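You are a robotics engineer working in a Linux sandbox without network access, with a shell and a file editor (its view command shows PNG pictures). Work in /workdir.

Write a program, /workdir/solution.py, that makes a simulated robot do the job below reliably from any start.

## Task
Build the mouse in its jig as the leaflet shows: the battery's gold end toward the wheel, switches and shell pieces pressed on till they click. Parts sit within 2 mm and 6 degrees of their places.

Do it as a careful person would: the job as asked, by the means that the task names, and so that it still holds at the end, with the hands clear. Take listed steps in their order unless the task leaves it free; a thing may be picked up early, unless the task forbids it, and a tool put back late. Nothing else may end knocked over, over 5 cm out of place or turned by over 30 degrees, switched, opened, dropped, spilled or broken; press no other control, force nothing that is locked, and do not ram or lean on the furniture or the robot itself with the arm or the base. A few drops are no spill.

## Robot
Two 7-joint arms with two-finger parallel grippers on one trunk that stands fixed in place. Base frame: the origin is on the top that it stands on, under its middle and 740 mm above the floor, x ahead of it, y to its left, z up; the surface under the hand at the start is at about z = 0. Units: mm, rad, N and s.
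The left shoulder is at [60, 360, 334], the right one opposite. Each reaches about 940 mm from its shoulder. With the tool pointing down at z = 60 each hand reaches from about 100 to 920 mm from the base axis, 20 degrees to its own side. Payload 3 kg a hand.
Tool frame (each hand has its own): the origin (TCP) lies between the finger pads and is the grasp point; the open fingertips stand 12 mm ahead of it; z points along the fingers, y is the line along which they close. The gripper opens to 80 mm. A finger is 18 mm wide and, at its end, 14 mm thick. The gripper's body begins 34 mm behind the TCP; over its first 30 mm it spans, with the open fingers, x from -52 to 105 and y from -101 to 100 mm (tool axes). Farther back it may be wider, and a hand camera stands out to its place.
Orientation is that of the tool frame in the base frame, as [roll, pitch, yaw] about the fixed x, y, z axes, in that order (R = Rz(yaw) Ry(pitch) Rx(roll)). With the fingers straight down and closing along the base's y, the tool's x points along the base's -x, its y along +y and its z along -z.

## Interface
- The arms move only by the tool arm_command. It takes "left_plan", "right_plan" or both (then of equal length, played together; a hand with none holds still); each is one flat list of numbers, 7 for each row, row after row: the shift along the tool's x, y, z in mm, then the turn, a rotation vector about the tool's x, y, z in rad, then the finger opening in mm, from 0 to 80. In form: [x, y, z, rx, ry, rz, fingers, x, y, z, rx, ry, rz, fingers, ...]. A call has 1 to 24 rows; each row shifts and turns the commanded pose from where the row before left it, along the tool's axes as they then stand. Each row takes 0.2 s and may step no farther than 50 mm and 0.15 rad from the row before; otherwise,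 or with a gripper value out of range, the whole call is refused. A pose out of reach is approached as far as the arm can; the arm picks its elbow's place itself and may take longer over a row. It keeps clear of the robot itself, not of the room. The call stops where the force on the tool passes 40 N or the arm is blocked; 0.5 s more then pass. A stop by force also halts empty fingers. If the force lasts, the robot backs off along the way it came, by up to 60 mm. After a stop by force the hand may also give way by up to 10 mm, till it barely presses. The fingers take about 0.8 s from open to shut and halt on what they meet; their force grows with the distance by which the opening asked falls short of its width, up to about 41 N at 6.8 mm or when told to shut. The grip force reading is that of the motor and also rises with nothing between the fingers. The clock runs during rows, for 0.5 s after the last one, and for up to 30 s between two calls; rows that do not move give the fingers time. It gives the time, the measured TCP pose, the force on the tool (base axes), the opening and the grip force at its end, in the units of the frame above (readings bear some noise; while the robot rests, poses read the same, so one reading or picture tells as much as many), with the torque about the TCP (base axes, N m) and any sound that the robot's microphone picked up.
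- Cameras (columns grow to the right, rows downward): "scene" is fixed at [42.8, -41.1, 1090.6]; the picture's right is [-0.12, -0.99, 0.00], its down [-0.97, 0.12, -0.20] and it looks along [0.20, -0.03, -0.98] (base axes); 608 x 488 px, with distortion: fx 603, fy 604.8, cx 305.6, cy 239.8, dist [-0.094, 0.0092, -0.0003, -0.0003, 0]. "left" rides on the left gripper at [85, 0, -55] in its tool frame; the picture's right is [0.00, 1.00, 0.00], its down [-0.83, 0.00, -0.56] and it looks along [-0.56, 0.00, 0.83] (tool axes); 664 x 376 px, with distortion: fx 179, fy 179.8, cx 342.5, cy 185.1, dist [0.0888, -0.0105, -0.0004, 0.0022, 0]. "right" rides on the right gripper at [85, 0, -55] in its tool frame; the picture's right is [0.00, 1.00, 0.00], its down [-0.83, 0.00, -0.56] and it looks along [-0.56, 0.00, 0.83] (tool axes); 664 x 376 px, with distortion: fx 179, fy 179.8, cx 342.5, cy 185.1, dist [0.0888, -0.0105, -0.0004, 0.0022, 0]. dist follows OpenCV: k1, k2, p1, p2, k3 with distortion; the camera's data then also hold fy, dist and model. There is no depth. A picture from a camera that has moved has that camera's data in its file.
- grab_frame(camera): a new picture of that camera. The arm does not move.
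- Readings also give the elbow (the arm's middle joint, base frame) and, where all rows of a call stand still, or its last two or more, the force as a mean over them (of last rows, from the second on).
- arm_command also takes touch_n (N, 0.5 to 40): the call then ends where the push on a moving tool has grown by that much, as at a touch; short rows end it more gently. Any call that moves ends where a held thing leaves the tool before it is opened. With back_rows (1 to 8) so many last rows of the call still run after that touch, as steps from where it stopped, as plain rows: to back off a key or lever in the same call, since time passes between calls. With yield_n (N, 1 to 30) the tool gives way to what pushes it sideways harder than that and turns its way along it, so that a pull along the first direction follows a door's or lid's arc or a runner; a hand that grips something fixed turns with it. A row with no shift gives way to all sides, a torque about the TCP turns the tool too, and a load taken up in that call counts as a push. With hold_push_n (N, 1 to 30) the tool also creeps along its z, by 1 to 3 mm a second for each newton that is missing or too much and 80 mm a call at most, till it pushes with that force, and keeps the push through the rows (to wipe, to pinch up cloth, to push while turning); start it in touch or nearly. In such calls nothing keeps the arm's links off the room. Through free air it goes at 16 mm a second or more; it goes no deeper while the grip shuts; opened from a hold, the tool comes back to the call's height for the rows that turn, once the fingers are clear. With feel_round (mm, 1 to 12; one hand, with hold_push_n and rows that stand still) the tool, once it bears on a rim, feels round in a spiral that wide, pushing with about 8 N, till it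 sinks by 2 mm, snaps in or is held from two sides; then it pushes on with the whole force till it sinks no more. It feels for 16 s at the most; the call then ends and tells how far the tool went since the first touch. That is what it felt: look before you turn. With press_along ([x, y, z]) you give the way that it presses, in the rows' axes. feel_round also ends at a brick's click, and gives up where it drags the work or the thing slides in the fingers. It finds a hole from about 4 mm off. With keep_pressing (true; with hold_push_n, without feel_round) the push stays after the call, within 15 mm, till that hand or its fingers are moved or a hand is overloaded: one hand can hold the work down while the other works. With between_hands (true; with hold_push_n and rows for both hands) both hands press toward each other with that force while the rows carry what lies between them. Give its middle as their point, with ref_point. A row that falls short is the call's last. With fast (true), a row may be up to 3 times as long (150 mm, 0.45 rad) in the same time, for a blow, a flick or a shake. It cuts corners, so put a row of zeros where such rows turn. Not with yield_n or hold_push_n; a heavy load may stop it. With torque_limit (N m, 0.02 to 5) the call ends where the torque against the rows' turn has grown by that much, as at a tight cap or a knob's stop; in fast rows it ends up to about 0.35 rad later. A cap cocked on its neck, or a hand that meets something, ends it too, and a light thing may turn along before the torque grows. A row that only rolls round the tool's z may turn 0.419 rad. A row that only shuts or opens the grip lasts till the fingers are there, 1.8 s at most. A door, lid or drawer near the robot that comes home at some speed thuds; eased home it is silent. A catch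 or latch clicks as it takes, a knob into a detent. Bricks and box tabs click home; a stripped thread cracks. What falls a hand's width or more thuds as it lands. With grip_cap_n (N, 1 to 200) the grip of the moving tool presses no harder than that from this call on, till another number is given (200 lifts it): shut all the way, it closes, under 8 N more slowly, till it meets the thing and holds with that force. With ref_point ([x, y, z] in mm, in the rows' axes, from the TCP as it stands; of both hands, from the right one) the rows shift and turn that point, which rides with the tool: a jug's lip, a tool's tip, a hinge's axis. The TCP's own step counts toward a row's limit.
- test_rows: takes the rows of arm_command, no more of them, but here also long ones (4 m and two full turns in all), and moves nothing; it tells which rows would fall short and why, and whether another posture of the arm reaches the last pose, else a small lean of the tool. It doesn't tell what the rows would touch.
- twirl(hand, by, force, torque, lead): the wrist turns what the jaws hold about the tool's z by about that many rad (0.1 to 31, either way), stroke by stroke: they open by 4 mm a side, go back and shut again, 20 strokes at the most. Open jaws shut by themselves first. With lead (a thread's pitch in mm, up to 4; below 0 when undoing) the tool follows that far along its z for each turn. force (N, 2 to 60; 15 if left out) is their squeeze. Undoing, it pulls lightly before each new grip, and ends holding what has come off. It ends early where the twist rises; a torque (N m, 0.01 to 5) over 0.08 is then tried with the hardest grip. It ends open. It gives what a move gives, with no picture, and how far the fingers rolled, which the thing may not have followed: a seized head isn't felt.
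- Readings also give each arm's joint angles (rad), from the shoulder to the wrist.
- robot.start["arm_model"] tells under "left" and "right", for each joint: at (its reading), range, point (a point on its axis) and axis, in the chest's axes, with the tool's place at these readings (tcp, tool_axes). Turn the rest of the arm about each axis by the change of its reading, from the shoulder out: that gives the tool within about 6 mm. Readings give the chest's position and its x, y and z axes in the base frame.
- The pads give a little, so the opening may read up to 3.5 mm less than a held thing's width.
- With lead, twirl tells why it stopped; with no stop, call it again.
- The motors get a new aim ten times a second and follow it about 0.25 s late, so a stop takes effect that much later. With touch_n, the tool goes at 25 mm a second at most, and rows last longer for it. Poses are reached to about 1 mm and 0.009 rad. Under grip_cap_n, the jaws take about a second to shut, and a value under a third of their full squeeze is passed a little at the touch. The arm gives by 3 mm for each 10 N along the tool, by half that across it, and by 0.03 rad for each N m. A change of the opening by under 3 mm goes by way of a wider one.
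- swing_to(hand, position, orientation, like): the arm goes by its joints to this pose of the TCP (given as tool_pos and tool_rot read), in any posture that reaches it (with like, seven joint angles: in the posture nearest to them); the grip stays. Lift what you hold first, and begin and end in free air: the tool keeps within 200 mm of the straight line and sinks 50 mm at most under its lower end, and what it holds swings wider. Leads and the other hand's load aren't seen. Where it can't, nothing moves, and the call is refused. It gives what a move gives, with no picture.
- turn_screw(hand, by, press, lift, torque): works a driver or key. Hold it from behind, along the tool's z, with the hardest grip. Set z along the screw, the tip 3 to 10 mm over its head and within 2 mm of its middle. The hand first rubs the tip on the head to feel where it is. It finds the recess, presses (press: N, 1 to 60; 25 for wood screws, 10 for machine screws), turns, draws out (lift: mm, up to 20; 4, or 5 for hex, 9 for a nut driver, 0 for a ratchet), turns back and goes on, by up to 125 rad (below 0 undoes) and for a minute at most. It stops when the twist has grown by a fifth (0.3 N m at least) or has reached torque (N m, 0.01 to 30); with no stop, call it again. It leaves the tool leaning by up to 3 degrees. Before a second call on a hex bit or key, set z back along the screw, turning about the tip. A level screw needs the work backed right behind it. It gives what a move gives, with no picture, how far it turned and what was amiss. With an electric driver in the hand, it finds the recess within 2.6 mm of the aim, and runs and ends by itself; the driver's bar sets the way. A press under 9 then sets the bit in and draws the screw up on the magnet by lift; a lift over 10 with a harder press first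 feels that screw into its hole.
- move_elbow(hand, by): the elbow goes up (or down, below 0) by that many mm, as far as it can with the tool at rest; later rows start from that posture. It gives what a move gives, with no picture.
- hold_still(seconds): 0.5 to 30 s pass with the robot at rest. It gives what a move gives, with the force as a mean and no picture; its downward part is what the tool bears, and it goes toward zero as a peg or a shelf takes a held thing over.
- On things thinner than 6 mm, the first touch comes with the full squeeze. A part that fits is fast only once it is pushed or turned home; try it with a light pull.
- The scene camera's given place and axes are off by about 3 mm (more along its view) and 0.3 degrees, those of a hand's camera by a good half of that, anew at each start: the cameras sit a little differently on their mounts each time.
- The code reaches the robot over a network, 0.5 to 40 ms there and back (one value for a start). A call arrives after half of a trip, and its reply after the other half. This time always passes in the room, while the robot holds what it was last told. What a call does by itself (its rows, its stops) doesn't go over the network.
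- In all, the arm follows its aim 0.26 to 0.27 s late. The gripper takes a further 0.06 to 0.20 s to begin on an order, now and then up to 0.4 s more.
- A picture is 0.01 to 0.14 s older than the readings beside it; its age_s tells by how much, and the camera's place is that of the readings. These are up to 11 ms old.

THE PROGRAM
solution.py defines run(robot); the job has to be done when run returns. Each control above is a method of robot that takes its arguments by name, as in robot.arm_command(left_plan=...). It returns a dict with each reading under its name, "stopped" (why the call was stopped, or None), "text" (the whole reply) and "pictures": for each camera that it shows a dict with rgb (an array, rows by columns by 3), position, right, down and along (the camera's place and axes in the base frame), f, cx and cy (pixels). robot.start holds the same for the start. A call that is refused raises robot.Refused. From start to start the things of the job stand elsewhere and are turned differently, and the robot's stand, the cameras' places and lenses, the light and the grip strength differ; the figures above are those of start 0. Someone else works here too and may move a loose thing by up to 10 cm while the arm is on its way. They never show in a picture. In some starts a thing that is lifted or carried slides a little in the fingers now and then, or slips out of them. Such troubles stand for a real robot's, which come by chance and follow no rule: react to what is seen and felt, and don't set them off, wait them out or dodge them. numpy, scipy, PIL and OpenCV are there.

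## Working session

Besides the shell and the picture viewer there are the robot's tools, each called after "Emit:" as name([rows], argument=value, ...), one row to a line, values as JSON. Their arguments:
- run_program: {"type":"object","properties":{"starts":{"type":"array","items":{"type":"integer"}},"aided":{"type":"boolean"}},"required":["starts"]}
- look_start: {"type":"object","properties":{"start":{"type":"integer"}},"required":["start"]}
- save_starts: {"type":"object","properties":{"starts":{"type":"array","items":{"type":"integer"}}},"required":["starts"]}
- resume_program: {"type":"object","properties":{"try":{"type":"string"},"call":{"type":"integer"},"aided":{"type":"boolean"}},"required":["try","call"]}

Start 0 reads:
time: 0.0
left_tool_pos: [596.5, 229.2, 266.1]
left_tool_rot: [3.141, 0.0, 3.141]
left_contact_force: [0.5, 0.2, 0.4]
left_moment: [0.02, -0.01, 0.01]
left_grip_width: 79.9
left_gripper_force: 0.0
left_joint angles: [0.154, 0.087, 0.087, 2.14, -0.009, 0.915, 0.246]
left_elbow: [169.4, 337.6, 639.1]
right_tool_pos: [443.3, -267.7, 327.5]
right_tool_rot: [3.141, 0.0, 3.142]
right_contact_force: [-0.6, 1.2, -0.1]
right_moment: [-0.01, -0.03, 0.0]
right_grip_width: 79.7
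right_gripper_force: 0.2
right_joint angles: [0.475, -0.476, -0.223, 2.553, -0.117, 1.058, 0.333]
right_elbow: [3.4, -407.8, 652.5]
chest position: [-0.0, 0.0, 334.0]
chest axes: [[1.0, 0.0, 0.0], [0.0, 1.0, 0.0], [0.0, 0.0, 1.0]]
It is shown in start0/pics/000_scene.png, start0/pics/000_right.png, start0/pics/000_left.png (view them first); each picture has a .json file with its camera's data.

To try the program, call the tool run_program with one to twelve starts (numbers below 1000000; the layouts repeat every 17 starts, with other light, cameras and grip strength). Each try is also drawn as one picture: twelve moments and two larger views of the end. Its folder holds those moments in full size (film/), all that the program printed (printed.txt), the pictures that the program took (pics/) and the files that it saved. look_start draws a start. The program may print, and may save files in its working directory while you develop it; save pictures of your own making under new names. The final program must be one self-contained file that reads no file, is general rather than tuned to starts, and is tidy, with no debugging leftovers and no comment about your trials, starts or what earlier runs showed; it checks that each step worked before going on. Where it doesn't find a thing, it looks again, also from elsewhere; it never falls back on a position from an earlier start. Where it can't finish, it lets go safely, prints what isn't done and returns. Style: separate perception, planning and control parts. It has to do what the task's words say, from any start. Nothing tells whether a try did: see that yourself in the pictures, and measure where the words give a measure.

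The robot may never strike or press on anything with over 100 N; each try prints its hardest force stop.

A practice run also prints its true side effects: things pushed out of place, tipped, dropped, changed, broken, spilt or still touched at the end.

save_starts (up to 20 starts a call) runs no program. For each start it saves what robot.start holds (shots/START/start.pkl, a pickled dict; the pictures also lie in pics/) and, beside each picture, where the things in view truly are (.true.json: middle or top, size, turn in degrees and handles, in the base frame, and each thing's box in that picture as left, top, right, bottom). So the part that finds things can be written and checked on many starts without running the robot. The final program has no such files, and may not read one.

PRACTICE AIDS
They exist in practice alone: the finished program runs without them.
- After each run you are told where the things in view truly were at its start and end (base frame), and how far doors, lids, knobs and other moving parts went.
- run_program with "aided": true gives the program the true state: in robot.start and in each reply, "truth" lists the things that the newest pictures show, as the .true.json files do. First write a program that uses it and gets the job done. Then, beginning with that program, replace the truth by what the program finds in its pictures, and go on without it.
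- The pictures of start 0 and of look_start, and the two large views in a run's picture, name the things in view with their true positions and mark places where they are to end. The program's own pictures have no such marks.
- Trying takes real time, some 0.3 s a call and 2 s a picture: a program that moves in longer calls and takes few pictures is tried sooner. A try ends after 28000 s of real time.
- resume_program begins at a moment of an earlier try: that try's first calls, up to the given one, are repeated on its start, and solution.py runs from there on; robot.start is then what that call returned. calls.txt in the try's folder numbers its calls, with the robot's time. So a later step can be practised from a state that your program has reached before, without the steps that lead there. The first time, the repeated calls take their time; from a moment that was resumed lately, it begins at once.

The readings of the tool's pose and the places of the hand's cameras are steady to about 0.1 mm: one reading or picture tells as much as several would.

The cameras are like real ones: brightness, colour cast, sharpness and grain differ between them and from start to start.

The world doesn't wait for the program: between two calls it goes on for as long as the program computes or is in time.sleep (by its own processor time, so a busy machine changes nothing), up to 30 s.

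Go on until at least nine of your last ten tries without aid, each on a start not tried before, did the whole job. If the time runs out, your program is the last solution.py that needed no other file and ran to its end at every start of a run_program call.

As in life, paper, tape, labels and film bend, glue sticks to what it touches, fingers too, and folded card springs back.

```bash
cd /workdir; ls -laR . | head -50; cat start0/pics/*.json; nproc; python3 -c "import cv2, scipy, numpy; print(cv2.__version__, scipy.__version__, numpy.__version__)"
```

```text
.:
total 16
drwxr-xr-x  4 agent agent 4096 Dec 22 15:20 .
drwxr-xr-x 22 root  root  4096 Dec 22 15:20 ..
drwxr-xr-x  2 agent agent 4096 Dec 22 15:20 pics
drwxr-xr-x  3 agent agent 4096 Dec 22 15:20 start0

./pics:
total 8
drwxr-xr-x 2 agent agent 4096 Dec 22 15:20 .
drwxr-xr-x 4 agent agent 4096 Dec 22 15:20 ..

./start0:
total 12
drwxr-xr-x 3 agent agent 4096 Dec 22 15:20 .
drwxr-xr-x 4 agent agent 4096 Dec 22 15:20 ..
drwxr-xr-x 2 agent agent 4096 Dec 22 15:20 pics

./start0/pics:
total 988
drwxr-xr-x 2 agent agent   4096 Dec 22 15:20 .
drwxr-xr-x 3 agent agent   4096 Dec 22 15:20 ..
-rw-r--r-- 1 agent agent    272 Jan  1  1970 000_left.json
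-rw-r--r-- 1 agent agent 279469 Jan  1  1970 000_left.png
-rw-r--r-- 1 agent agent    269 Jan  1  1970 000_right.json
-rw-r--r-- 1 agent agent 306880 Jan  1  1970 000_right.png
-rw-r--r-- 1 agent agent    275 Jan  1  1970 000_scene.json
-rw-r--r-- 1 agent agent 398066 Jan  1  1970 000_scene.png
{"position": [512.2, 229.3, 320.7], "right": [0.0001, 1.0, -0.0004], "down": [0.8281, 0.0002, 0.5606], "along": [0.5606, -0.0003, -0.8281], "f": 179.0, "cx": 342.5, "cy": 185.1, "fy": 179.8, "dist": [0.0888, -0.0105, -0.0004, 0.0022, 0], "model": "radial", "age_s": 0.044}{"position": [357.2, -267.2, 383.4], "right": [-0.0001, 1.0, -0.0002], "down": [0.8278, 0.0002, 0.561], "along": [0.561, -0.0, -0.8278], "f": 179.0, "cx": 342.5, "cy": 185.1, "fy": 179.8, "dist": [0.0888, -0.0105, -0.0004, 0.0022, 0], "model": "radial", "age_s": 0.043}{"position": [42.8, -41.1, 1090.6], "right": [-0.1239, -0.9923, 0.0], "down": [-0.9714, 0.1213, -0.2042], "along": [0.2027, -0.0253, -0.9789], "f": 603.0, "cx": 305.6, "cy": 239.8, "fy": 604.8, "dist": [-0.094, 0.0092, -0.0003, -0.0003, 0], "model": "radial", "age_s": 0.095}2
4.12.0 1.16.1 2.3.5
```

View /workdir/start0/pics/000_scene.png

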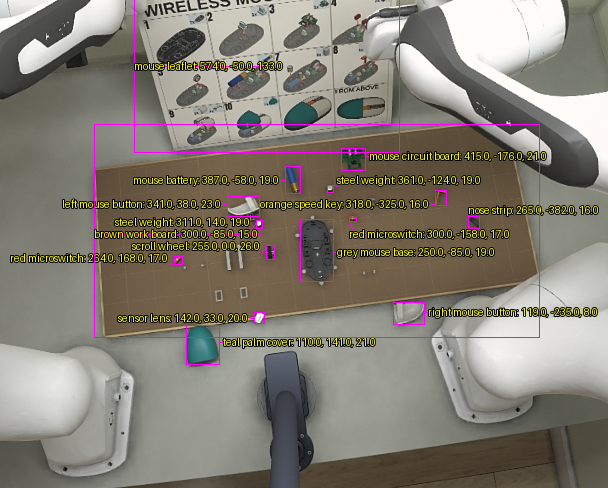

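View /workdir/start0/pics/000_right.png

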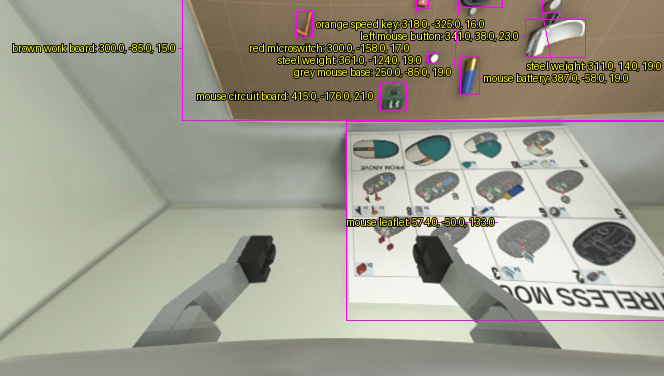

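View /workdir/start0/pics/000_left.png

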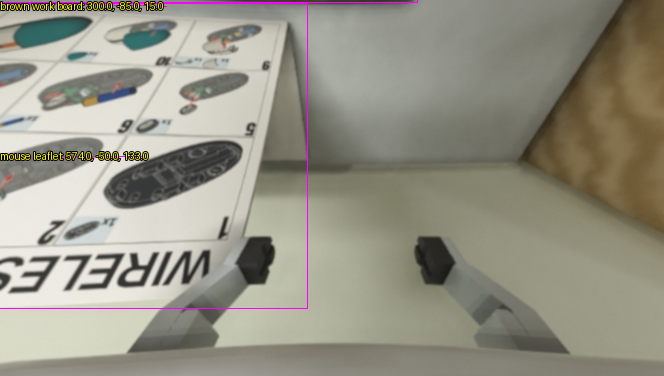

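Emit:
save_starts(starts=[0,1,2,3,4,5,6,7,8,9,10,11,12,13,14,15,16])

```text
shots/0: start.pkl, pics/000_scene.true.json, pics/000_right.true.json, pics/000_left.true.json
shots/1: start.pkl, pics/000_scene.true.json, pics/000_right.true.json, pics/000_left.true.json
shots/2: start.pkl, pics/000_scene.true.json, pics/000_right.true.json, pics/000_left.true.json
shots/3: start.pkl, pics/000_scene.true.json, pics/000_right.true.json, pics/000_left.true.json
shots/4: start.pkl, pics/000_scene.true.json, pics/000_right.true.json, pics/000_left.true.json
shots/5: start.pkl, pics/000_scene.true.json, pics/000_right.true.json, pics/000_left.true.json
shots/6: start.pkl, pics/000_scene.true.json, pics/000_right.true.json, pics/000_left.true.json
shots/7: start.pkl, pics/000_scene.true.json, pics/000_right.true.json, pics/000_left.true.json
shots/8: start.pkl, pics/000_scene.true.json, pics/000_right.true.json, pics/000_left.true.json
shots/9: start.pkl, pics/000_scene.true.json, pics/000_right.true.json, pics/000_left.true.json
shots/10: start.pkl, pics/000_scene.true.json, pics/000_right.true.json, pics/000_left.true.json
shots/11: start.pkl, pics/000_scene.true.json, pics/000_right.true.json, pics/000_left.true.json
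shots/12: start.pkl, pics/000_scene.true.json, pics/000_right.true.json, pics/000_left.true.json
shots/13: start.pkl, pics/000_scene.true.json, pics/000_right.true.json, pics/000_left.true.json
shots/14: start.pkl, pics/000_scene.true.json, pics/000_right.true.json, pics/000_left.true.json
shots/15: start.pkl, pics/000_scene.true.json, pics/000_right.true.json, pics/000_left.true.json
shots/16: start.pkl, pics/000_scene.true.json, pics/000_right.true.json, pics/000_left.true.json
```

```bash
cd /workdir; ls -R shots/0; cat shots/0/pics/000_scene.true.json; python3 -c "
import pickle
d=pickle.load(open('shots/0/start.pkl','rb'))
for k,v in d.items():
    if k!='pictures': print(k,':',v)
for c,p in d['pictures'].items():
    print(c,{k:(v if k!='rgb' else v.shape) for k,v in p.items()})
"
```

```text
shots/0:
pics
start.pkl

shots/0/pics:
000_left.json
000_left.png
000_left.true.json
000_right.json
000_right.png
000_right.true.json
000_scene.json
000_scene.png
000_scene.true.json
{"time_s": 0.0, "things": [{"name": "sensor lens", "centre": [142.0, 33.0, 20.0], "size": [18.0, 12.0, 15.0], "yaw": 146.0, "tilt": 0, "foot_top_z": [12.0, 27.0], "box": [254, 312, 264, 323]}, {"name": "mouse circuit board", "centre": [415.0, -176.0, 21.0], "size": [44.0, 40.0, 19.0], "yaw": -88.0, "tilt": 0, "foot_top_z": [12.0, 31.0], "box": [341, 148, 365, 170]}, {"name": "steel weight", "centre": [311.0, 14.0, 19.0], "size": [11.0, 11.0, 14.0], "yaw": -19.0, "tilt": 0, "foot_top_z": [12.0, 26.0], "box": [256, 220, 262, 228]}, {"name": "steel weight", "centre": [361.0, -124.0, 19.0], "size": [11.0, 11.0, 14.0], "yaw": 52.0, "tilt": 0, "foot_top_z": [12.0, 26.0], "box": [327, 185, 333, 192]}, {"name": "scroll wheel", "centre": [255.0, 0.0, 26.0], "size": [14.0, 24.0, 24.0], "yaw": -90.0, "tilt":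 18, "foot_top_z": [11.0, 41.0], "box": [266, 245, 274, 259]}, {"name": "mouse battery", "centre": [387.0, -58.0, 19.0], "size": [14.0, 50.0, 14.0], "yaw": 100.0, "tilt": 11, "foot_top_z": [11.0, 27.0], "box": [285, 166, 300, 193]}, {"name": "red microswitch", "centre": [264.0, 168.0, 17.0], "size": [6.0, 13.0, 9.0], "yaw": 39.0, "tilt": 0, "foot_top_z": [12.0, 22.0], "box": [174, 256, 182, 264]}, {"name": "red microswitch", "centre": [300.0, -158.0, 17.0], "size": [6.0, 13.0, 9.0], "yaw": -9.0, "tilt": 0, "foot_top_z": [12.0, 22.0], "box": [349, 217, 356, 221]}, {"name": "nose strip", "centre": [265.0, -382.0, 16.0], "size": [9.0, 9.0, 25.0], "yaw": 124.0, "tilt": 87, "foot_top_z": [11.0, 21.0], "box": [468, 216, 479, 228]}, {"name": "orange speed key", "centre": [318.0, -325.0, 16.0], "size": [9.0, 16.0, 28.0], "yaw": -18.0, "tilt": 86, "foot_top_z": [10.0, 22.0], "box": [435, 190, 446, 205]}, {"name": "left mouse button", "centre": [341.0, 38.0, 23.0], "size": [23.0, 51.0, 36.0], "yaw": 69.0, "tilt": 84, "foot_top_z": [7.0, 40.0], "box": [227, 196, 259, 216]}, {"name": "right mouse button", "centre": [119.0, -235.0, 8.0], "size": [23.0, 51.0, 36.0], "yaw": 24.0, "tilt": 108, "foot_top_z": [-12.0, 28.0], "box": [393, 302, 424, 324]}, {"name": "teal palm cover", "centre": [110.0, 141.0, 21.0], "size": [56.0, 61.0, 36.0], "yaw": 94.0, "tilt": 8, "foot_top_z": [-1.0, 43.0], "box": [186, 325, 219, 364]}, {"name": "mouse leaflet", "centre": [574.0, -50.0, 133.0], "size": [420.0, 193.0, 265.0], "yaw": -90.0, "tilt": 0, "foot_top_z": [0.0, 265.0], "box": [134, -17, 399, 152]}, {"name": "brown work board", "centre": [300.0, -85.0, 15.0], "size": [800.0, 320.0, 29.0], "yaw": -90.0, "tilt": 0, "foot_top_z": [0.0, 29.0], "box": [94, 124, 539, 337]}, {"name": "grey mouse base", "centre":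 [250.0, -85.0, 19.0], "size": [56.0, 112.0, 14.0], "yaw": -90.0, "tilt": 0, "foot_top_z": [12.0, 26.0], "box": [300, 219, 333, 281]}]}stopped : None
text : time: 0.0
left_tool_pos: [596.5, 229.2, 266.1]
left_tool_rot: [3.141, 0.0, 3.141]
left_contact_force: [0.5, 0.2, 0.4]
left_moment: [0.02, -0.01, 0.01]
left_grip_width: 79.9
left_gripper_force: 0.0
left_joint angles: [0.154, 0.087, 0.087, 2.14, -0.009, 0.915, 0.246]
left_elbow: [169.4, 337.6, 639.1]
right_tool_pos: [443.3, -267.7, 327.5]
right_tool_rot: [3.141, 0.0, 3.142]
right_contact_force: [-0.6, 1.2, -0.1]
right_moment: [-0.01, -0.03, 0.0]
right_grip_width: 79.7
right_gripper_force: 0.2
right_joint angles: [0.475, -0.476, -0.223, 2.553, -0.117, 1.058, 0.333]
right_elbow: [3.4, -407.8, 652.5]
chest position: [-0.0, 0.0, 334.0]
chest axes: [[1.0, 0.0, 0.0], [0.0, 1.0, 0.0], [0.0, 0.0, 1.0]]
time : 0.0
left_tool_pos : [596.5, 229.2, 266.1]
left_tool_rot : [3.141, 0.0, 3.141]
left_contact_force : [0.5, 0.2, 0.4]
left_moment : [0.02, -0.01, 0.01]
left_grip_width : 79.9
left_gripper_force : 0.0
left_joint angles : [0.154, 0.087, 0.087, 2.14, -0.009, 0.915, 0.246]
left_elbow : [169.4, 337.6, 639.1]
right_tool_pos : [443.3, -267.7, 327.5]
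right_tool_rot : [3.141, 0.0, 3.142]
right_contact_force : [-0.6, 1.2, -0.1]
right_moment : [-0.01, -0.03, 0.0]
right_grip_width : 79.7
right_gripper_force : 0.2
right_joint angles : [0.475, -0.476, -0.223, 2.553, -0.117, 1.058, 0.333]
right_elbow : [3.4, -407.8, 652.5]
chest position : [-0.0, 0.0, 334.0]
chest axes : [[1.0, 0.0, 0.0], [0.0, 1.0, 0.0], [0.0, 0.0, 1.0]]
arm_model : {'left': {'at': [0.15359, 0.08692, 0.08639, 2.13977, -0.00942, 0.91508, 0.24539], 'range': [[-2.86234, 2.86234], [-1.72788, 1.72788], [-2.86234, 2.86234], [0.10472, 3.03687], [-2.86234, 2.86234], [-0.57596, 3.12414], [-3.64774, 2.07694]], 'point': [[60.0, 360.0, 0.0], [60.0, 360.0, 0.0], [87.1, 355.8, 314.8], [167.0, 336.2, 307.7], [511.2, 250.8, 139.0], [511.2, 250.8, 139.0], [596.6, 229.4, 32.0]], 'axis': [[0.0, 0.0, -1.0], [0.153, 0.9882, 0.0], [-0.0859, 0.0133, -0.9962], [0.2375, 0.9714, -0.0075], [-0.7689, 0.1927, 0.6096], [0.243, 0.97, -0.0001], [0.0, 0.0001, 1.0]], 'slides': [False, False, False, False, False, False, False], 'tcp': [596.6, 229.4, -68.0], 'tool_axes': [[-1.0, 0.0001, 0.0], [0.0001, 1.0, -0.0001], [0.0, -0.0001, -1.0]]}, 'right': {'at': [0.47438, -0.477, -0.22288, 2.55377, -0.11676, 1.05749, 0.33301], 'range': [[-2.86234, 2.86234], [-1.72788, 1.72788], [-2.86234, 2.86234], [0.10472, 3.03687], [-2.86234, 2.86234], [-0.57596, 3.12414], [-3.64774, 2.07694]], 'point': [[60.0, -360.0, 0.0], [60.0, -360.0, 0.0], [-69.0, -426.2, 280.8], [2.9, -409.8, 317.7], [360.2, -296.4, 200.5], [360.2, -296.4, 200.5], [443.3, -267.6, 93.5]], 'axis': [[0.0, 0.0, 1.0], [-0.4567, 0.8896, 0.0], [-0.4084, -0.2097, 0.8884], [-0.2707, 0.9573, 0.1015], [0.8232, 0.2848, -0.4911], [-0.327, 0.945, 0.0], [0.0, 0.0, -1.0]], 'slides': [False, False, False, False, False, False, False], 'tcp': [443.3, -267.6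, -6.5], 'tool_axes': [[-1.0, -0.0001, 0.0], [-0.0001, 1.0, 0.0], [0.0, 0.0, -1.0]]}}
scene {'position': array([  42.8,  -41.1, 1090.6]), 'right': array([-0.1239, -0.9923,  0.    ]), 'down': array([-0.9714,  0.1213, -0.2042]), 'along': array([ 0.2027, -0.0253, -0.9789]), 'f': 603.0, 'cx': 305.6, 'cy': 239.8, 'fy': 604.8, 'dist': array([-0.094 ,  0.0092, -0.0003, -0.0003,  0.    ]), 'model': 'radial', 'age_s': 0.095, 'rgb': (488, 608, 3)}
right {'position': array([ 357.2, -267.2,  383.4]), 'right': array([-1.e-04,  1.e+00, -2.e-04]), 'down': array([8.278e-01, 2.000e-04, 5.610e-01]), 'along': array([ 0.561 , -0.    , -0.8278]), 'f': 179.0, 'cx': 342.5, 'cy': 185.1, 'fy': 179.8, 'dist': array([ 0.0888, -0.0105, -0.0004,  0.0022,  0.    ]), 'model': 'radial', 'age_s': 0.043, 'rgb': (376, 664, 3)}
left {'position': array([512.2, 229.3, 320.7]), 'right': array([ 1.e-04,  1.e+00, -4.e-04]), 'down': array([8.281e-01, 2.000e-04, 5.606e-01]), 'along': array([ 5.606e-01, -3.000e-04, -8.281e-01]), 'f': 179.0, 'cx': 342.5, 'cy': 185.1, 'fy': 179.8, 'dist': array([ 0.0888, -0.0105, -0.0004,  0.0022,  0.    ]), 'model': 'radial', 'age_s': 0.044, 'rgb': (376, 664, 3)}
```

```bash
cd /workdir; mkdir -p v; cat > mont.py <<'E'
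import cv2,sys,numpy as np
def mont(ims,cols,path=None):
    h=max(i.shape[0] for i in ims); w=max(i.shape[1] for i in ims)
    rows=(len(ims)+cols-1)//cols
    o=np.zeros((rows*h,cols*w,3),np.uint8)
    for k,i in enumerate(ims):
        o[k//cols*h:k//cols*h+i.shape[0],k%cols*w:k%cols*w+i.shape[1]]=i
    if path: cv2.imwrite(path,o)
    return o
E
python3 -c "
from mont import *
ims=[cv2.imread(f'shots/{s}/pics/000_scene.png') for s in range(17)]
mont(ims[:6],3,'v/a.png');mont(ims[6:12],3,'v/b.png');mont(ims[12:],3,'v/c.png')
cv2.imwrite('v/d.png',cv2.resize(ims[0],None,fx=3,fy=3,interpolation=cv2.INTER_CUBIC))
"
python3 -c "
import json,pickle
for s in range(17):
    t=json.load(open(f'shots/{s}/pics/000_scene.true.json'))['things']
    d=pickle.load(open(f'shots/{s}/start.pkl','rb'))
    print('---',s,d['left_tool_pos'],d['right_tool_pos'],d['pictures']['scene']['position'],d['pictures']['scene']['along'],d['chest position'])
    for x in t: print('  ',x['name'][:14].ljust(14),[int(a) for a in x['centre']],int(x['yaw']),x['tilt'],end=';')
    print()
"
```

```text
--- 0 [596.5, 229.2, 266.1] [443.3, -267.7, 327.5] [  42.8  -41.1 1090.6] [ 0.2027 -0.0253 -0.9789] [-0.0, 0.0, 334.0]
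   sensor lens    [142, 33, 20] 146 0;   mouse circuit  [415, -176, 21] -88 0;   steel weight   [311, 14, 19] -19 0;   steel weight   [361, -124, 19] 52 0;   scroll wheel   [255, 0, 26] -90 18;   mouse battery  [387, -58, 19] 100 11;   red microswitc [264, 168, 17] 39 0;   red microswitc [300, -158, 17] -9 0;   nose strip     [265, -382, 16] 124 87;   orange speed k [318, -325, 16] -18 86;   left mouse but [341, 38, 23] 69 84;   right mouse bu [119, -235, 8] 24 108;   teal palm cove [110, 141, 21] 94 8;   mouse leaflet  [574, -50, 133] -90 0;   brown work boa [300, -85, 15] -90 0;   grey mouse bas [250, -85, 19] -90 0;
--- 1 [479.2, 471.0, 317.3] [553.6, 62.0, 287.9] [ -56.2   29.8 1027.4] [ 0.3304  0.0755 -0.9408] [-0.2, 0.0, 333.8]
   sensor lens    [159, 179, 8] -77 0;   mouse circuit  [483, 130, 21] 148 0;   steel weight   [169, -140, 7] 161 0;   scroll wheel   [305, 100, 26] -90 18;   mouse battery  [408, 41, 19] 99 11;   red microswitc [404, 141, 17] 57 0;   nose strip     [165, -200, 4] 9 87;   orange speed k [383, 4, 16] 74 86;   left mouse but [372, -188, 20] -151 108;   right mouse bu [461, -109, 20] 105 108;   teal palm cove [424, 243, 28] 156 6;   mouse leaflet  [625, 15, 133] -90 0;   brown work boa [350, 15, 15] -90 0;   grey mouse bas [300, 15, 19] -90 0;
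--- 2 [606.4, 235.7, 285.6] [544.9, -330.2, 254.7] [  47.5  -83.4 1006.7] [ 0.2789  0.0241 -0.96  ] [-0.0, 0.1, 334.0]
   sensor lens    [458, 75, 20] -145 0;   mouse circuit  [193, -93, 21] -92 0;   steel weight   [280, -142, 19] -35 0;   steel weight   [437, -295, 19] -124 0;   scroll wheel   [305, 0, 26] -90 18;   mouse battery  [192, 88, 19] 48 11;   red microswitc [422, 93, 17] 66 0;   red microswitc [433, -20, 17] -64 0;   nose strip     [259, 40, 16] -107 87;   orange speed k [262, -272, 16] -77 86;   left mouse but [392, -170, 20] -156 110;   right mouse bu [426, -223, 20] -26 108;   teal palm cove [371, 230, 28] 111 6;   mouse leaflet  [625, -85, 133] -90 0;   brown work boa [350, -85, 15] -90 0;   grey mouse bas [300, -85, 19] -90 0;
--- 3 [621.4, 97.7, 269.4] [424.6, -326.5, 289.2] [ 115.9   10.5 1023. ] [ 0.2117 -0.1422 -0.9669] [-0.1, -0.0, 334.0]
   sensor lens    [462, 46, 20] 119 0;   mouse circuit  [320, -258, 21] -138 0;   steel weight   [339, -372, 19] -83 0;   steel weight   [417, -91, 19] -157 0;   scroll wheel   [305, 0, 26] -90 18;   mouse battery  [455, -37, 19] 172 11;   red microswitc [449, -216, 17] 116 0;   red microswitc [460, 95, 17] 63 0;   nose strip     [385, -79, 16] -163 87;   orange speed k [236, -343, 16] -124 86;   left mouse but [159, 59, 8] -126 108;   right mouse bu [148, -225, 8] 146 108;   teal palm cove [438, 145, 28] 92 6;   mouse leaflet  [626, -91, 133] -89 0;   brown work boa [350, -85, 15] -90 0;   grey mouse bas [300, -85, 19] -90 0;
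--- 4 [478.8, 253.0, 268.9] [516.7, -201.0, 258.5] [  81.6   60.1 1022.9] [ 0.1341 -0.0544 -0.9895] [0.2, 0.1, 334.1]
   sensor lens    [232, 169, 20] 102 0;   mouse circuit  [136, 118, 21] 49 28;   steel weight   [406, 7, 19] -107 0;   steel weight   [157, -64, 19] 40 0;   scroll wheel   [255, 0, 26] -90 18;   mouse battery  [348, -244, 19] -155 11;   red microswitc [393, -88, 17] 71 0;   nose strip     [97, -111, 4] 28 87;   orange speed k [437, -79, 16] -179 86;   left mouse but [370, 121, 20] -16 108;   right mouse bu [132, -4, 11] 11 89;   teal palm cove [378, -165, 28] -60 6;   mouse leaflet  [581, -117, 133] -89 0;   brown work boa [300, -85, 15] -90 0;   grey mouse bas [250, -85, 19] -90 0;
--- 5 [528.0, 352.6, 328.0] [581.0, -161.6, 257.2] [ 112.1   57.5 1064.9] [ 0.0955 -0.0256 -0.9951] [0.1, 0.1, 334.0]
   sensor lens    [215, 77, 20] -73 0;   mouse circuit  [467, -107, 21] -29 0;   steel weight   [237, 15, 19] 23 0;   steel weight   [248, 70, 19] 147 0;   scroll wheel   [305, 50, 26] -90 18;   mouse battery  [402, -214, 19] 10 0;   red microswitc [321, 251, 17] -165 0;   nose strip     [453, -23, 16] 94 87;   orange speed k [447, 43, 16] 63 86;   left mouse but [352, 166, 28] -28 45;   right mouse bu [139, -170, 8] -11 108;   teal palm cove [387, 264, 28] 34 6;   mouse leaflet  [624, -32, 133] -89 0;   brown work boa [350, -35, 15] -90 0;   grey mouse bas [300, -35, 19] -90 0;
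--- 6 [560.7, 270.4, 322.5] [625.6, -238.9, 329.0] [ -62.6  -39.7 1034. ] [ 0.3328  0.0333 -0.9424] [0.1, 0.1, 334.2]
   sensor lens    [180, -44, 8] 83 0;   mouse circuit  [193, -96, 21] -60 0;   steel weight   [463, -159, 19] -78 0;   scroll wheel   [305, 50, 26] -90 18;   mouse battery  [462, -205, 19] -7 11;   red microswitc [414, 170, 17] 96 0;   nose strip     [182, -279, 4] 176 107;   orange speed k [146, -169, 2] -163 64;   left mouse but [380, -184, 20] 93 108;   right mouse bu [209, -258, 20] 77 108;   teal palm cove [233, 259, 28] -162 6;   mouse leaflet  [625, -35, 133] -90 0;
--- 7 [620.4, 96.5, 266.6] [511.9, -438.2, 318.2] [-99.1 -11.9 892.2] [ 0.4326 -0.0842 -0.8976] [0.0, 0.2, 334.0]
   sensor lens    [399, -112, 20] 22 0;   mouse circuit  [147, 111, 9] 57 0;   steel weight   [404, -276, 19] -179 0;   steel weight   [438, -191, 19] -94 0;   mouse battery  [145, -188, 7] 170 0;   nose strip     [388, -172, 16] -63 87;   left mouse but [464, 53, 20] -59 108;   right mouse bu [431, -73, 20] 3 108;   teal palm cove [229, 163, 29] 10 4;   mouse leaflet  [625, -35, 133] -90 0;   brown work boa [350, -35, 15] -90 0;   grey mouse bas [300, -35, 19] -90 0;
--- 8 [536.7, 51.3, 285.9] [505.5, -428.4, 350.8] [  93.7  -37.7 1045.4] [ 0.2097 -0.05   -0.9765] [-0.1, -0.1, 333.9]
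   sensor lens    [408, -113, 20] -174 0;   mouse circuit  [477, 111, 21] -28 0;   steel weight   [424, -217, 19] -85 0;   steel weight   [245, -168, 19] 66 0;   scroll wheel   [305, 50, 26] -90 18;   mouse battery  [161, -170, 7] -33 79;   red microswitc [377, 88, 17] 124 0;   red microswitc [426, 196, 17] -150 0;   nose strip     [377, -299, 16] -132 87;   orange speed k [237, -310, 16] -8 86;   left mouse but [420, -237, 21] 37 97;   right mouse bu [326, -108, 20] -142 108;   teal palm cove [184, -10, 22] -153 25;   mouse leaflet  [635, -31, 133] -90 0;   brown work boa [350, -35, 15] -90 0;   grey mouse bas [300, -35, 19] -90 0;
--- 9 [507.6, 190.8, 329.4] [468.5, -284.3, 331.8] [ 34.7 111.3 996.6] [ 0.2471 -0.2126 -0.9454] [-0.1, -0.2, 334.0]
   sensor lens    [389, 213, 20] -22 0;   mouse circuit  [442, 124, 21] 168 0;   steel weight   [221, -147, 19] 47 0;   steel weight   [421, -81, 19] -22 0;   scroll wheel   [305, 50, 26] -90 18;   mouse battery  [200, -94, 19] 119 11;   red microswitc [309, -138, 17] -143 0;   red microswitc [345, 256, 17] 103 0;   nose strip     [202, -202, 16] -115 87;   orange speed k [154, -186, 2] -7 64;   left mouse but [359, -188, 20] 130 108;   right mouse bu [204, -271, 20] -7 108;   teal palm cove [258, 129, 29] -119 3;   mouse leaflet  [629, -59, 133] -90 0;   brown work boa [350, -35, 15] -90 0;   grey mouse bas [300, -35, 19] -90 0;
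--- 10 [543.5, 394.6, 251.2] [459.1, -156.2, 246.8] [ -25.7   73.9 1105.8] [ 0.1804 -0.0566 -0.982 ] [-0.0, 0.0, 334.1]
   sensor lens    [305, 186, 20] -19 0;   mouse circuit  [363, 220, 21] -105 0;   steel weight   [255, -208, 19] -88 0;   steel weight   [125, 1, 7] -61 0;   scroll wheel   [255, 50, 26] -90 18;   mouse battery  [404, -127, 19] 101 11;   red microswitc [146, 183, 17] -112 0;   red microswitc [398, 87, 17] -4 0;   nose strip     [305, -324, 16] -23 87;   orange speed k [346, -62, 16] -131 86;   left mouse but [264, 263, 20] -131 108;   right mouse bu [359, -200, 20] 59 108;   teal palm cove [410, -25, 28] -146 6;   mouse leaflet  [577, -55, 133] -89 0;   brown work boa [300, -35, 15] -90 0;   grey mouse bas [250, -35, 19] -90 0;
--- 11 [501.3, 300.2, 259.9] [539.9, -147.5, 310.9] [   2.4 -132.2 1010.4] [ 0.2191  0.112  -0.9693] [0.1, 0.1, 334.0]
   sensor lens    [122, -46, 8] -137 0;   mouse circuit  [242, 272, 21] -165 0;   steel weight   [416, 18, 19] 75 0;   steel weight   [101, -2, 7] -140 0;   scroll wheel   [255, 50, 26] -90 18;   mouse battery  [162, 192, 19] -59 11;   nose strip     [366, 21, 16] 171 87;   orange speed k [406, -91, 16] -145 86;   left mouse but [346, -201, 20] -49 108;   right mouse bu [335, -87, 20] -76 108;   teal palm cove [333, 235, 28] -136 6;   mouse leaflet  [578, -57, 133] -90 0;   brown work boa [300, -35, 15] -90 0;   grey mouse bas [250, -35, 19] -90 0;
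--- 12 [662.5, 132.2, 339.2] [459.2, -336.6, 264.4] [ -61.    38.1 1003.3] [ 0.3747 -0.1748 -0.9105] [-0.1, -0.0, 334.0]
   sensor lens    [385, -224, 20] -85 0;   mouse circuit  [449, -22, 21] 170 0;   steel weight   [335, -122, 19] 129 0;   steel weight   [210, -266, 19] -4 0;   scroll wheel   [305, 50, 26] -90 18;   mouse battery  [374, -288, 19] -153 11;   red microswitc [382, -10, 17] -93 0;   red microswitc [372, 138, 17] -166 0;   nose strip     [146, -128, 4] 54 87;   orange speed k [155, -24, 2] -156 64;   left mouse but [486, 121, 20] -1 108;   right mouse bu [209, 71, 20] 44 108;   teal palm cove [260, 232, 28] 101 6;   mouse leaflet  [625, -35, 133] -90 0;   brown work boa [350, -35, 15] -90 0;   grey mouse bas [300, -35, 19] -90 0;
--- 13 [605.4, -39.1, 347.1] [463.6, -486.2, 314.1] [  -8.9   46.5 1032.1] [ 0.2905 -0.2095 -0.9337] [0.1, -0.0, 334.0]
   sensor lens    [320, -256, 20] 101 0;   mouse circuit  [113, 16, 9] -58 0;   steel weight   [395, -130, 19] 52 0;   scroll wheel   [255, 50, 26] -90 18;   mouse battery  [225, 78, 19] 167 156;   nose strip     [364, -106, 16] -88 87;   left mouse but [346, 220, 20] 121 108;   right mouse bu [118, -130, 21] -74 10;   teal palm cove [363, -52, 28] 93 6;   mouse leaflet  [585, -22, 133] -90 0;
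--- 14 [529.9, -72.6, 353.0] [479.9, -470.3, 300.6] [  56.5 -113.9 1049.9] [ 0.1722  0.0222 -0.9848] [-0.1, -0.2, 333.9]
   sensor lens    [253, -324, 20] 23 0;   mouse circuit  [375, 161, 21] 106 0;   steel weight   [108, -13, 7] 7 0;   steel weight   [307, -19, 19] 136 0;   scroll wheel   [255, 0, 26] -90 18;   mouse battery  [393, -183, 19] 20 11;   red microswitc [214, -277, 17] 96 0;   red microswitc [215, 219, 17] 168 0;   nose strip     [175, -211, 16] -46 87;   orange speed k [343, -118, 16] -173 86;   left mouse but [347, -66, 20] -167 108;   right mouse bu [384, 84, 20] 6 108;   teal palm cove [161, 90, 27] 79 6;   mouse leaflet  [575, -85, 133] -90 0;   brown work boa [300, -85, 15] -90 0;   grey mouse bas [250, -85, 19] -90 0;
--- 15 [559.3, 294.3, 331.8] [497.5, -152.9, 314.6] [   3.3  250.2 1031.1] [ 0.2575 -0.3211 -0.9114] [-0.0, 0.1, 334.1]
   sensor lens    [394, -76, 20] -155 0;   mouse circuit  [408, -145, 21] -93 0;   steel weight   [340, -233, 19] 135 0;   steel weight   [141, 27, 19] -178 0;   scroll wheel   [255, 50, 26] -90 18;   mouse battery  [423, 12, 19] 80 11;   red microswitc [409, 47, 17] -156 0;   red microswitc [22, -81, 5] 61 0;   nose strip     [371, 37, 16] -29 87;   orange speed k [156, -28, 16] -23 86;   left mouse but [89, -94, 8] 100 108;   right mouse bu [265, -98, 20] -5 108;   teal palm cove [361, 167, 28] 41 6;   mouse leaflet  [575, -35, 133] -90 0;   brown work boa [300, -35, 15] -90 0;   grey mouse bas [250, -35, 19] -90 0;
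--- 16 [651.5, 206.7, 327.9] [418.6, -310.8, 269.7] [ 68.3 651.9 706.9] [ 0.297  -0.6825 -0.6679] [0.0, 0.0, 334.0]
   sensor lens    [304, -76, 20] 130 0;   mouse circuit  [466, 204, 21] 115 0;   steel weight   [304, -147, 19] 17 0;   scroll wheel   [305, 100, 26] -90 18;   red microswitc [389, 169, 17] 146 0;   red microswitc [330, 248, 17] -13 0;   nose strip     [282, 65, 16] -40 87;   orange speed k [420, -212, 16] -109 86;   left mouse but [372, 271, 20] -96 108;   right mouse bu [515, 85, 19] -175 145;   teal palm cove [440, -1, 28] -10 6;   mouse leaflet  [625, 15, 133] -90 0;   brown work boa [350, 15, 15] -90 0;   grey mouse bas [300, 15, 19] -90 0;
```

View /workdir/v/d.png

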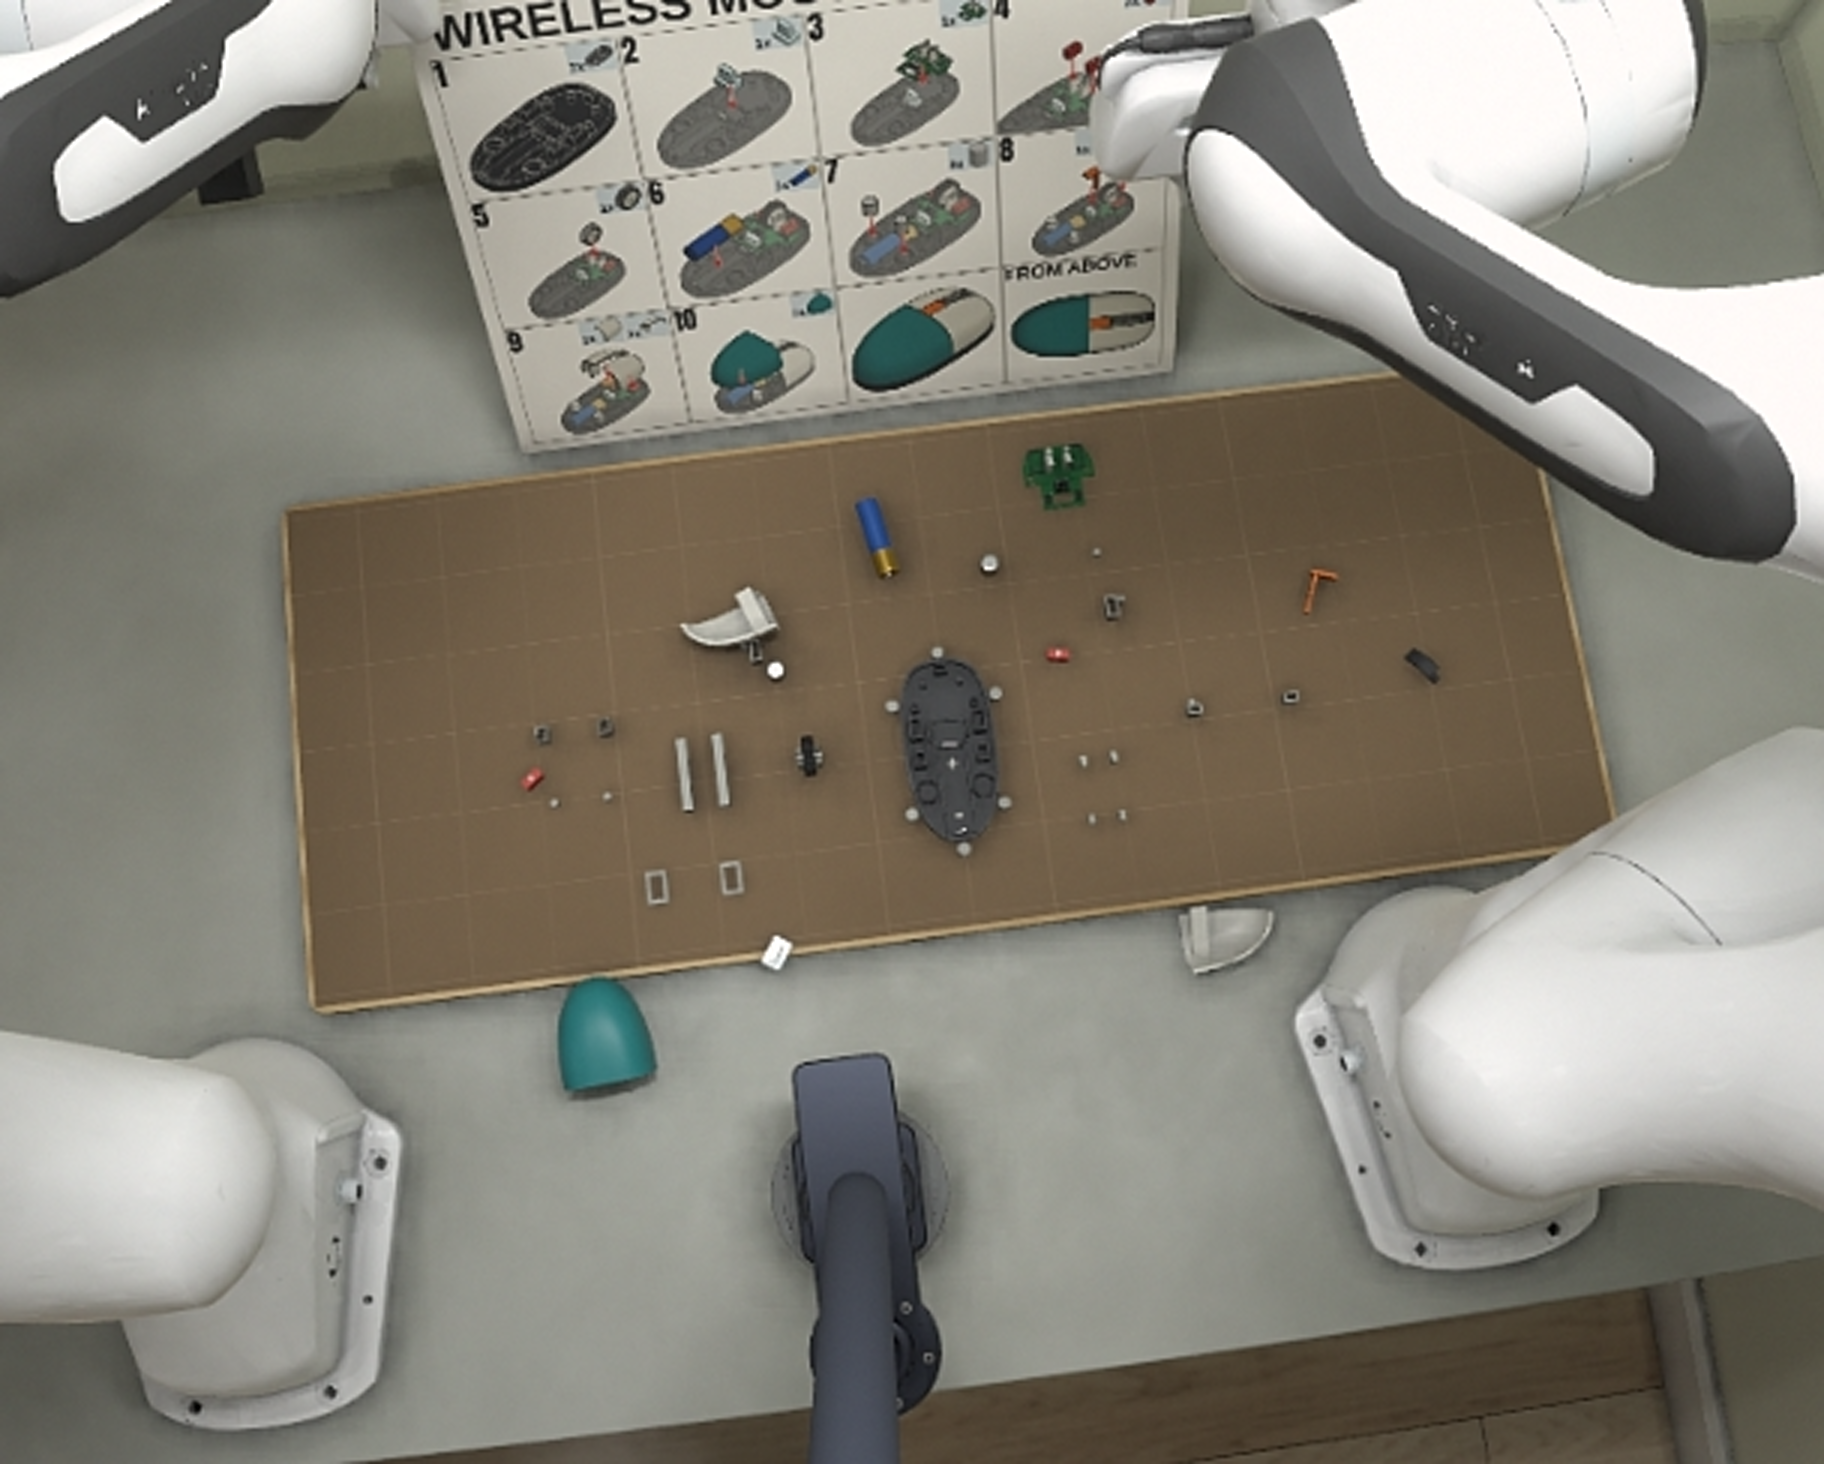

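View /workdir/v/a.png

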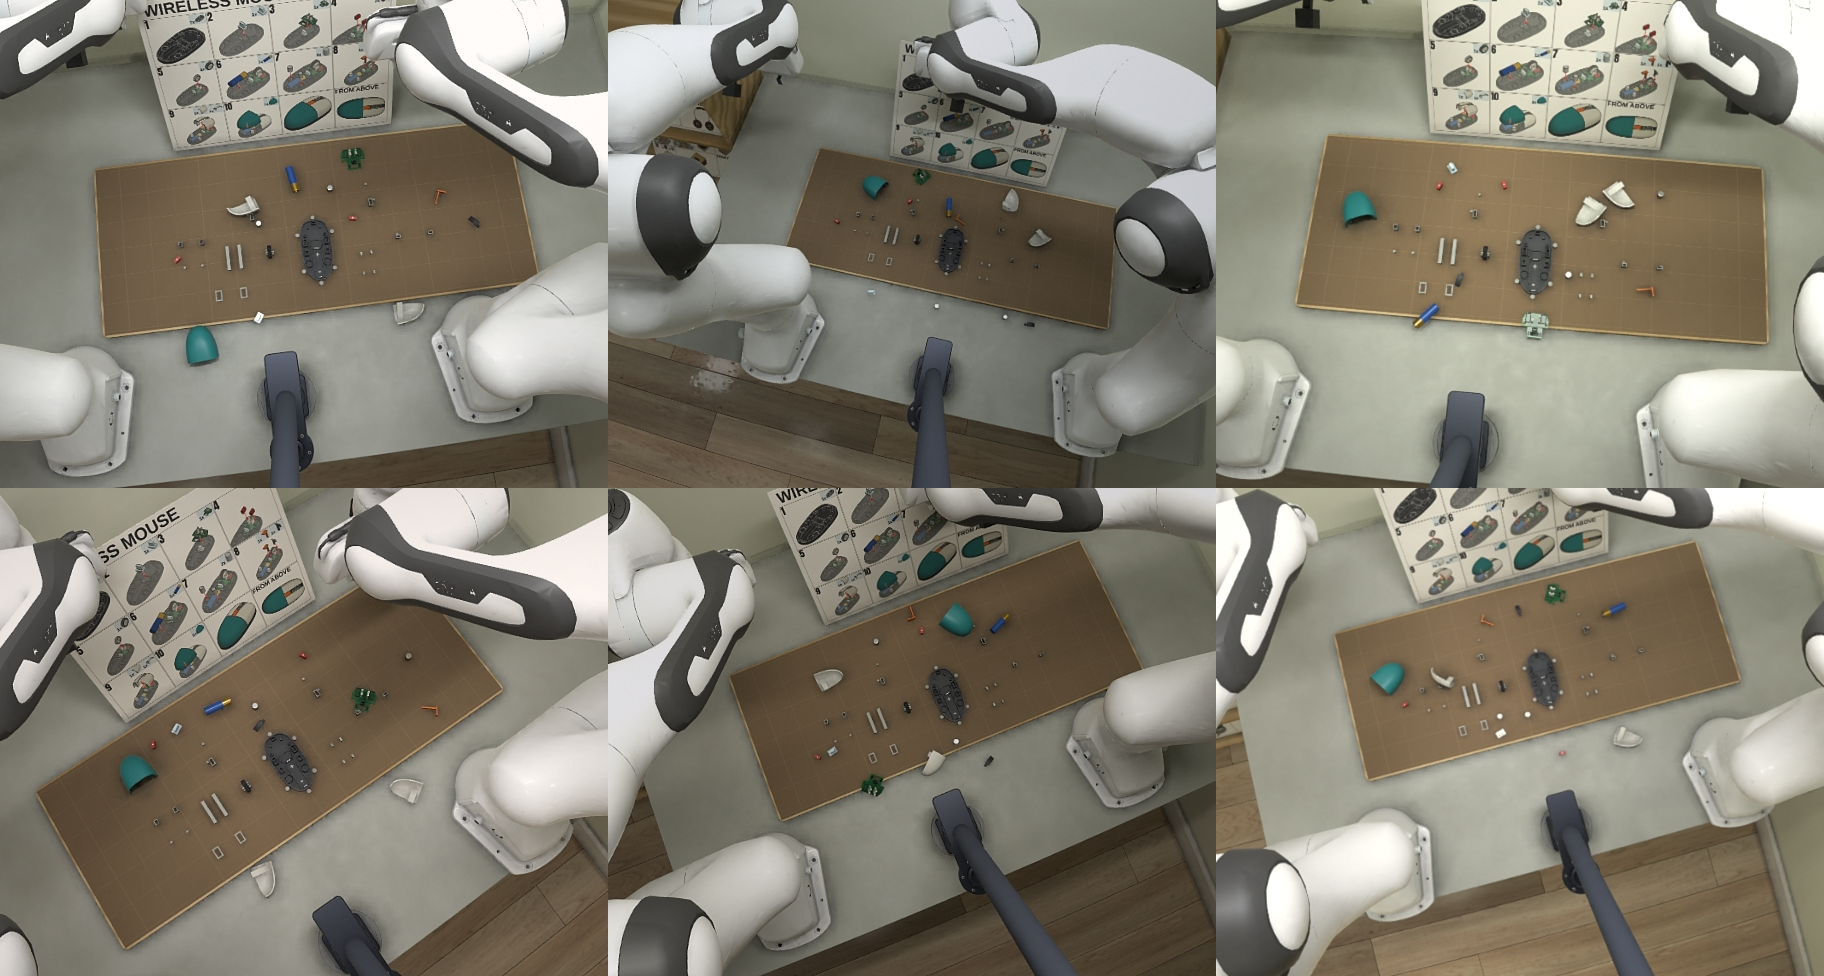

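View /workdir/v/c.png

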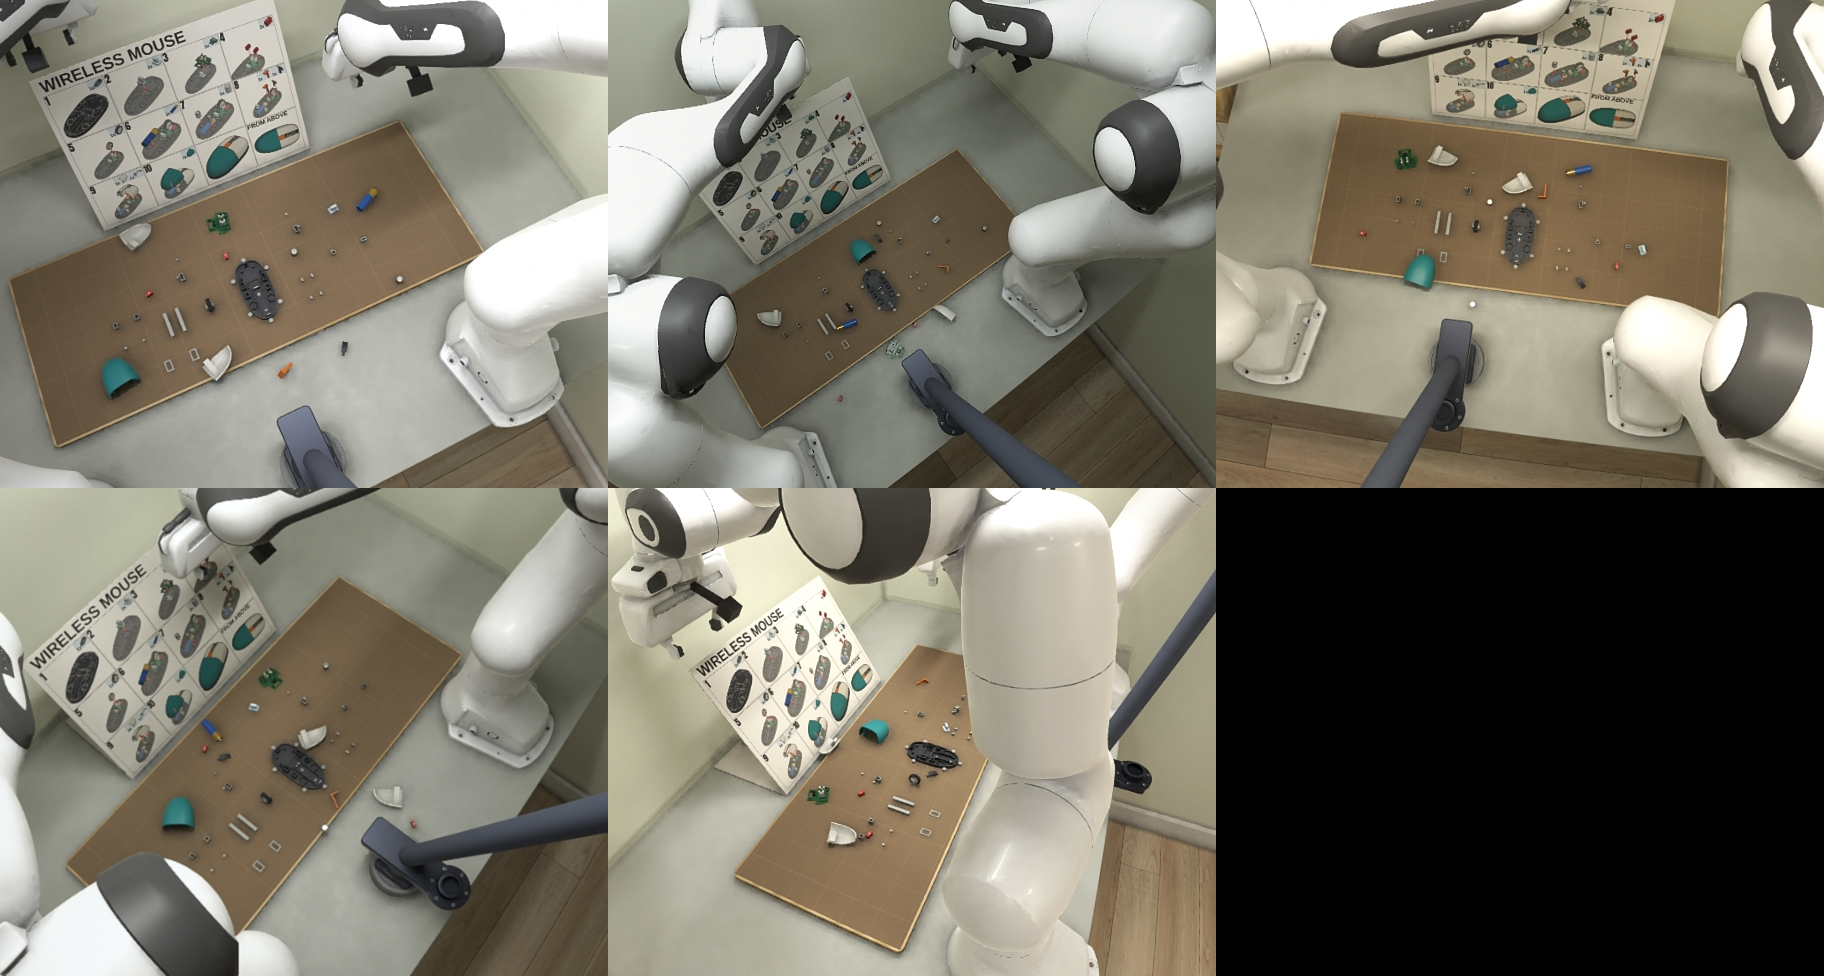

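Emit:
look_start(start=17)

```text
time: 0.0
left_tool_pos: [550.2, 167.8, 322.6]
left_tool_rot: [-3.141, 0.0, -3.141]
left_contact_force: [-0.2, -0.1, 0.3]
left_moment: [-0.01, -0.04, 0.0]
left_grip_width: 80.1
left_gripper_force: 0.0
left_joint angles: [0.286, -0.052, 0.086, 2.157, 0.005, 1.037, 0.37]
left_elbow: [121.0, 335.1, 653.8]
right_tool_pos: [619.6, -288.7, 322.6]
right_tool_rot: [-3.141, 0.0, 3.141]
right_contact_force: [-0.6, -1.0, 0.0]
right_moment: [0.01, 0.02, 0.0]
right_grip_width: 79.8
right_gripper_force: 0.1
right_joint angles: [0.084, 0.058, 0.044, 2.023, -0.003, 1.061, 0.129]
right_elbow: [159.1, -347.0, 642.8]
chest position: [-0.0, -0.1, 334.0]
chest axes: [[1.0, 0.0, 0.0], [0.0, 1.0, 0.0], [0.0, 0.0, 1.0]]
pictures: runs/002_start17/pics/000_scene.png, runs/002_start17/pics/000_right.png, runs/002_start17/pics/000_left.png
```

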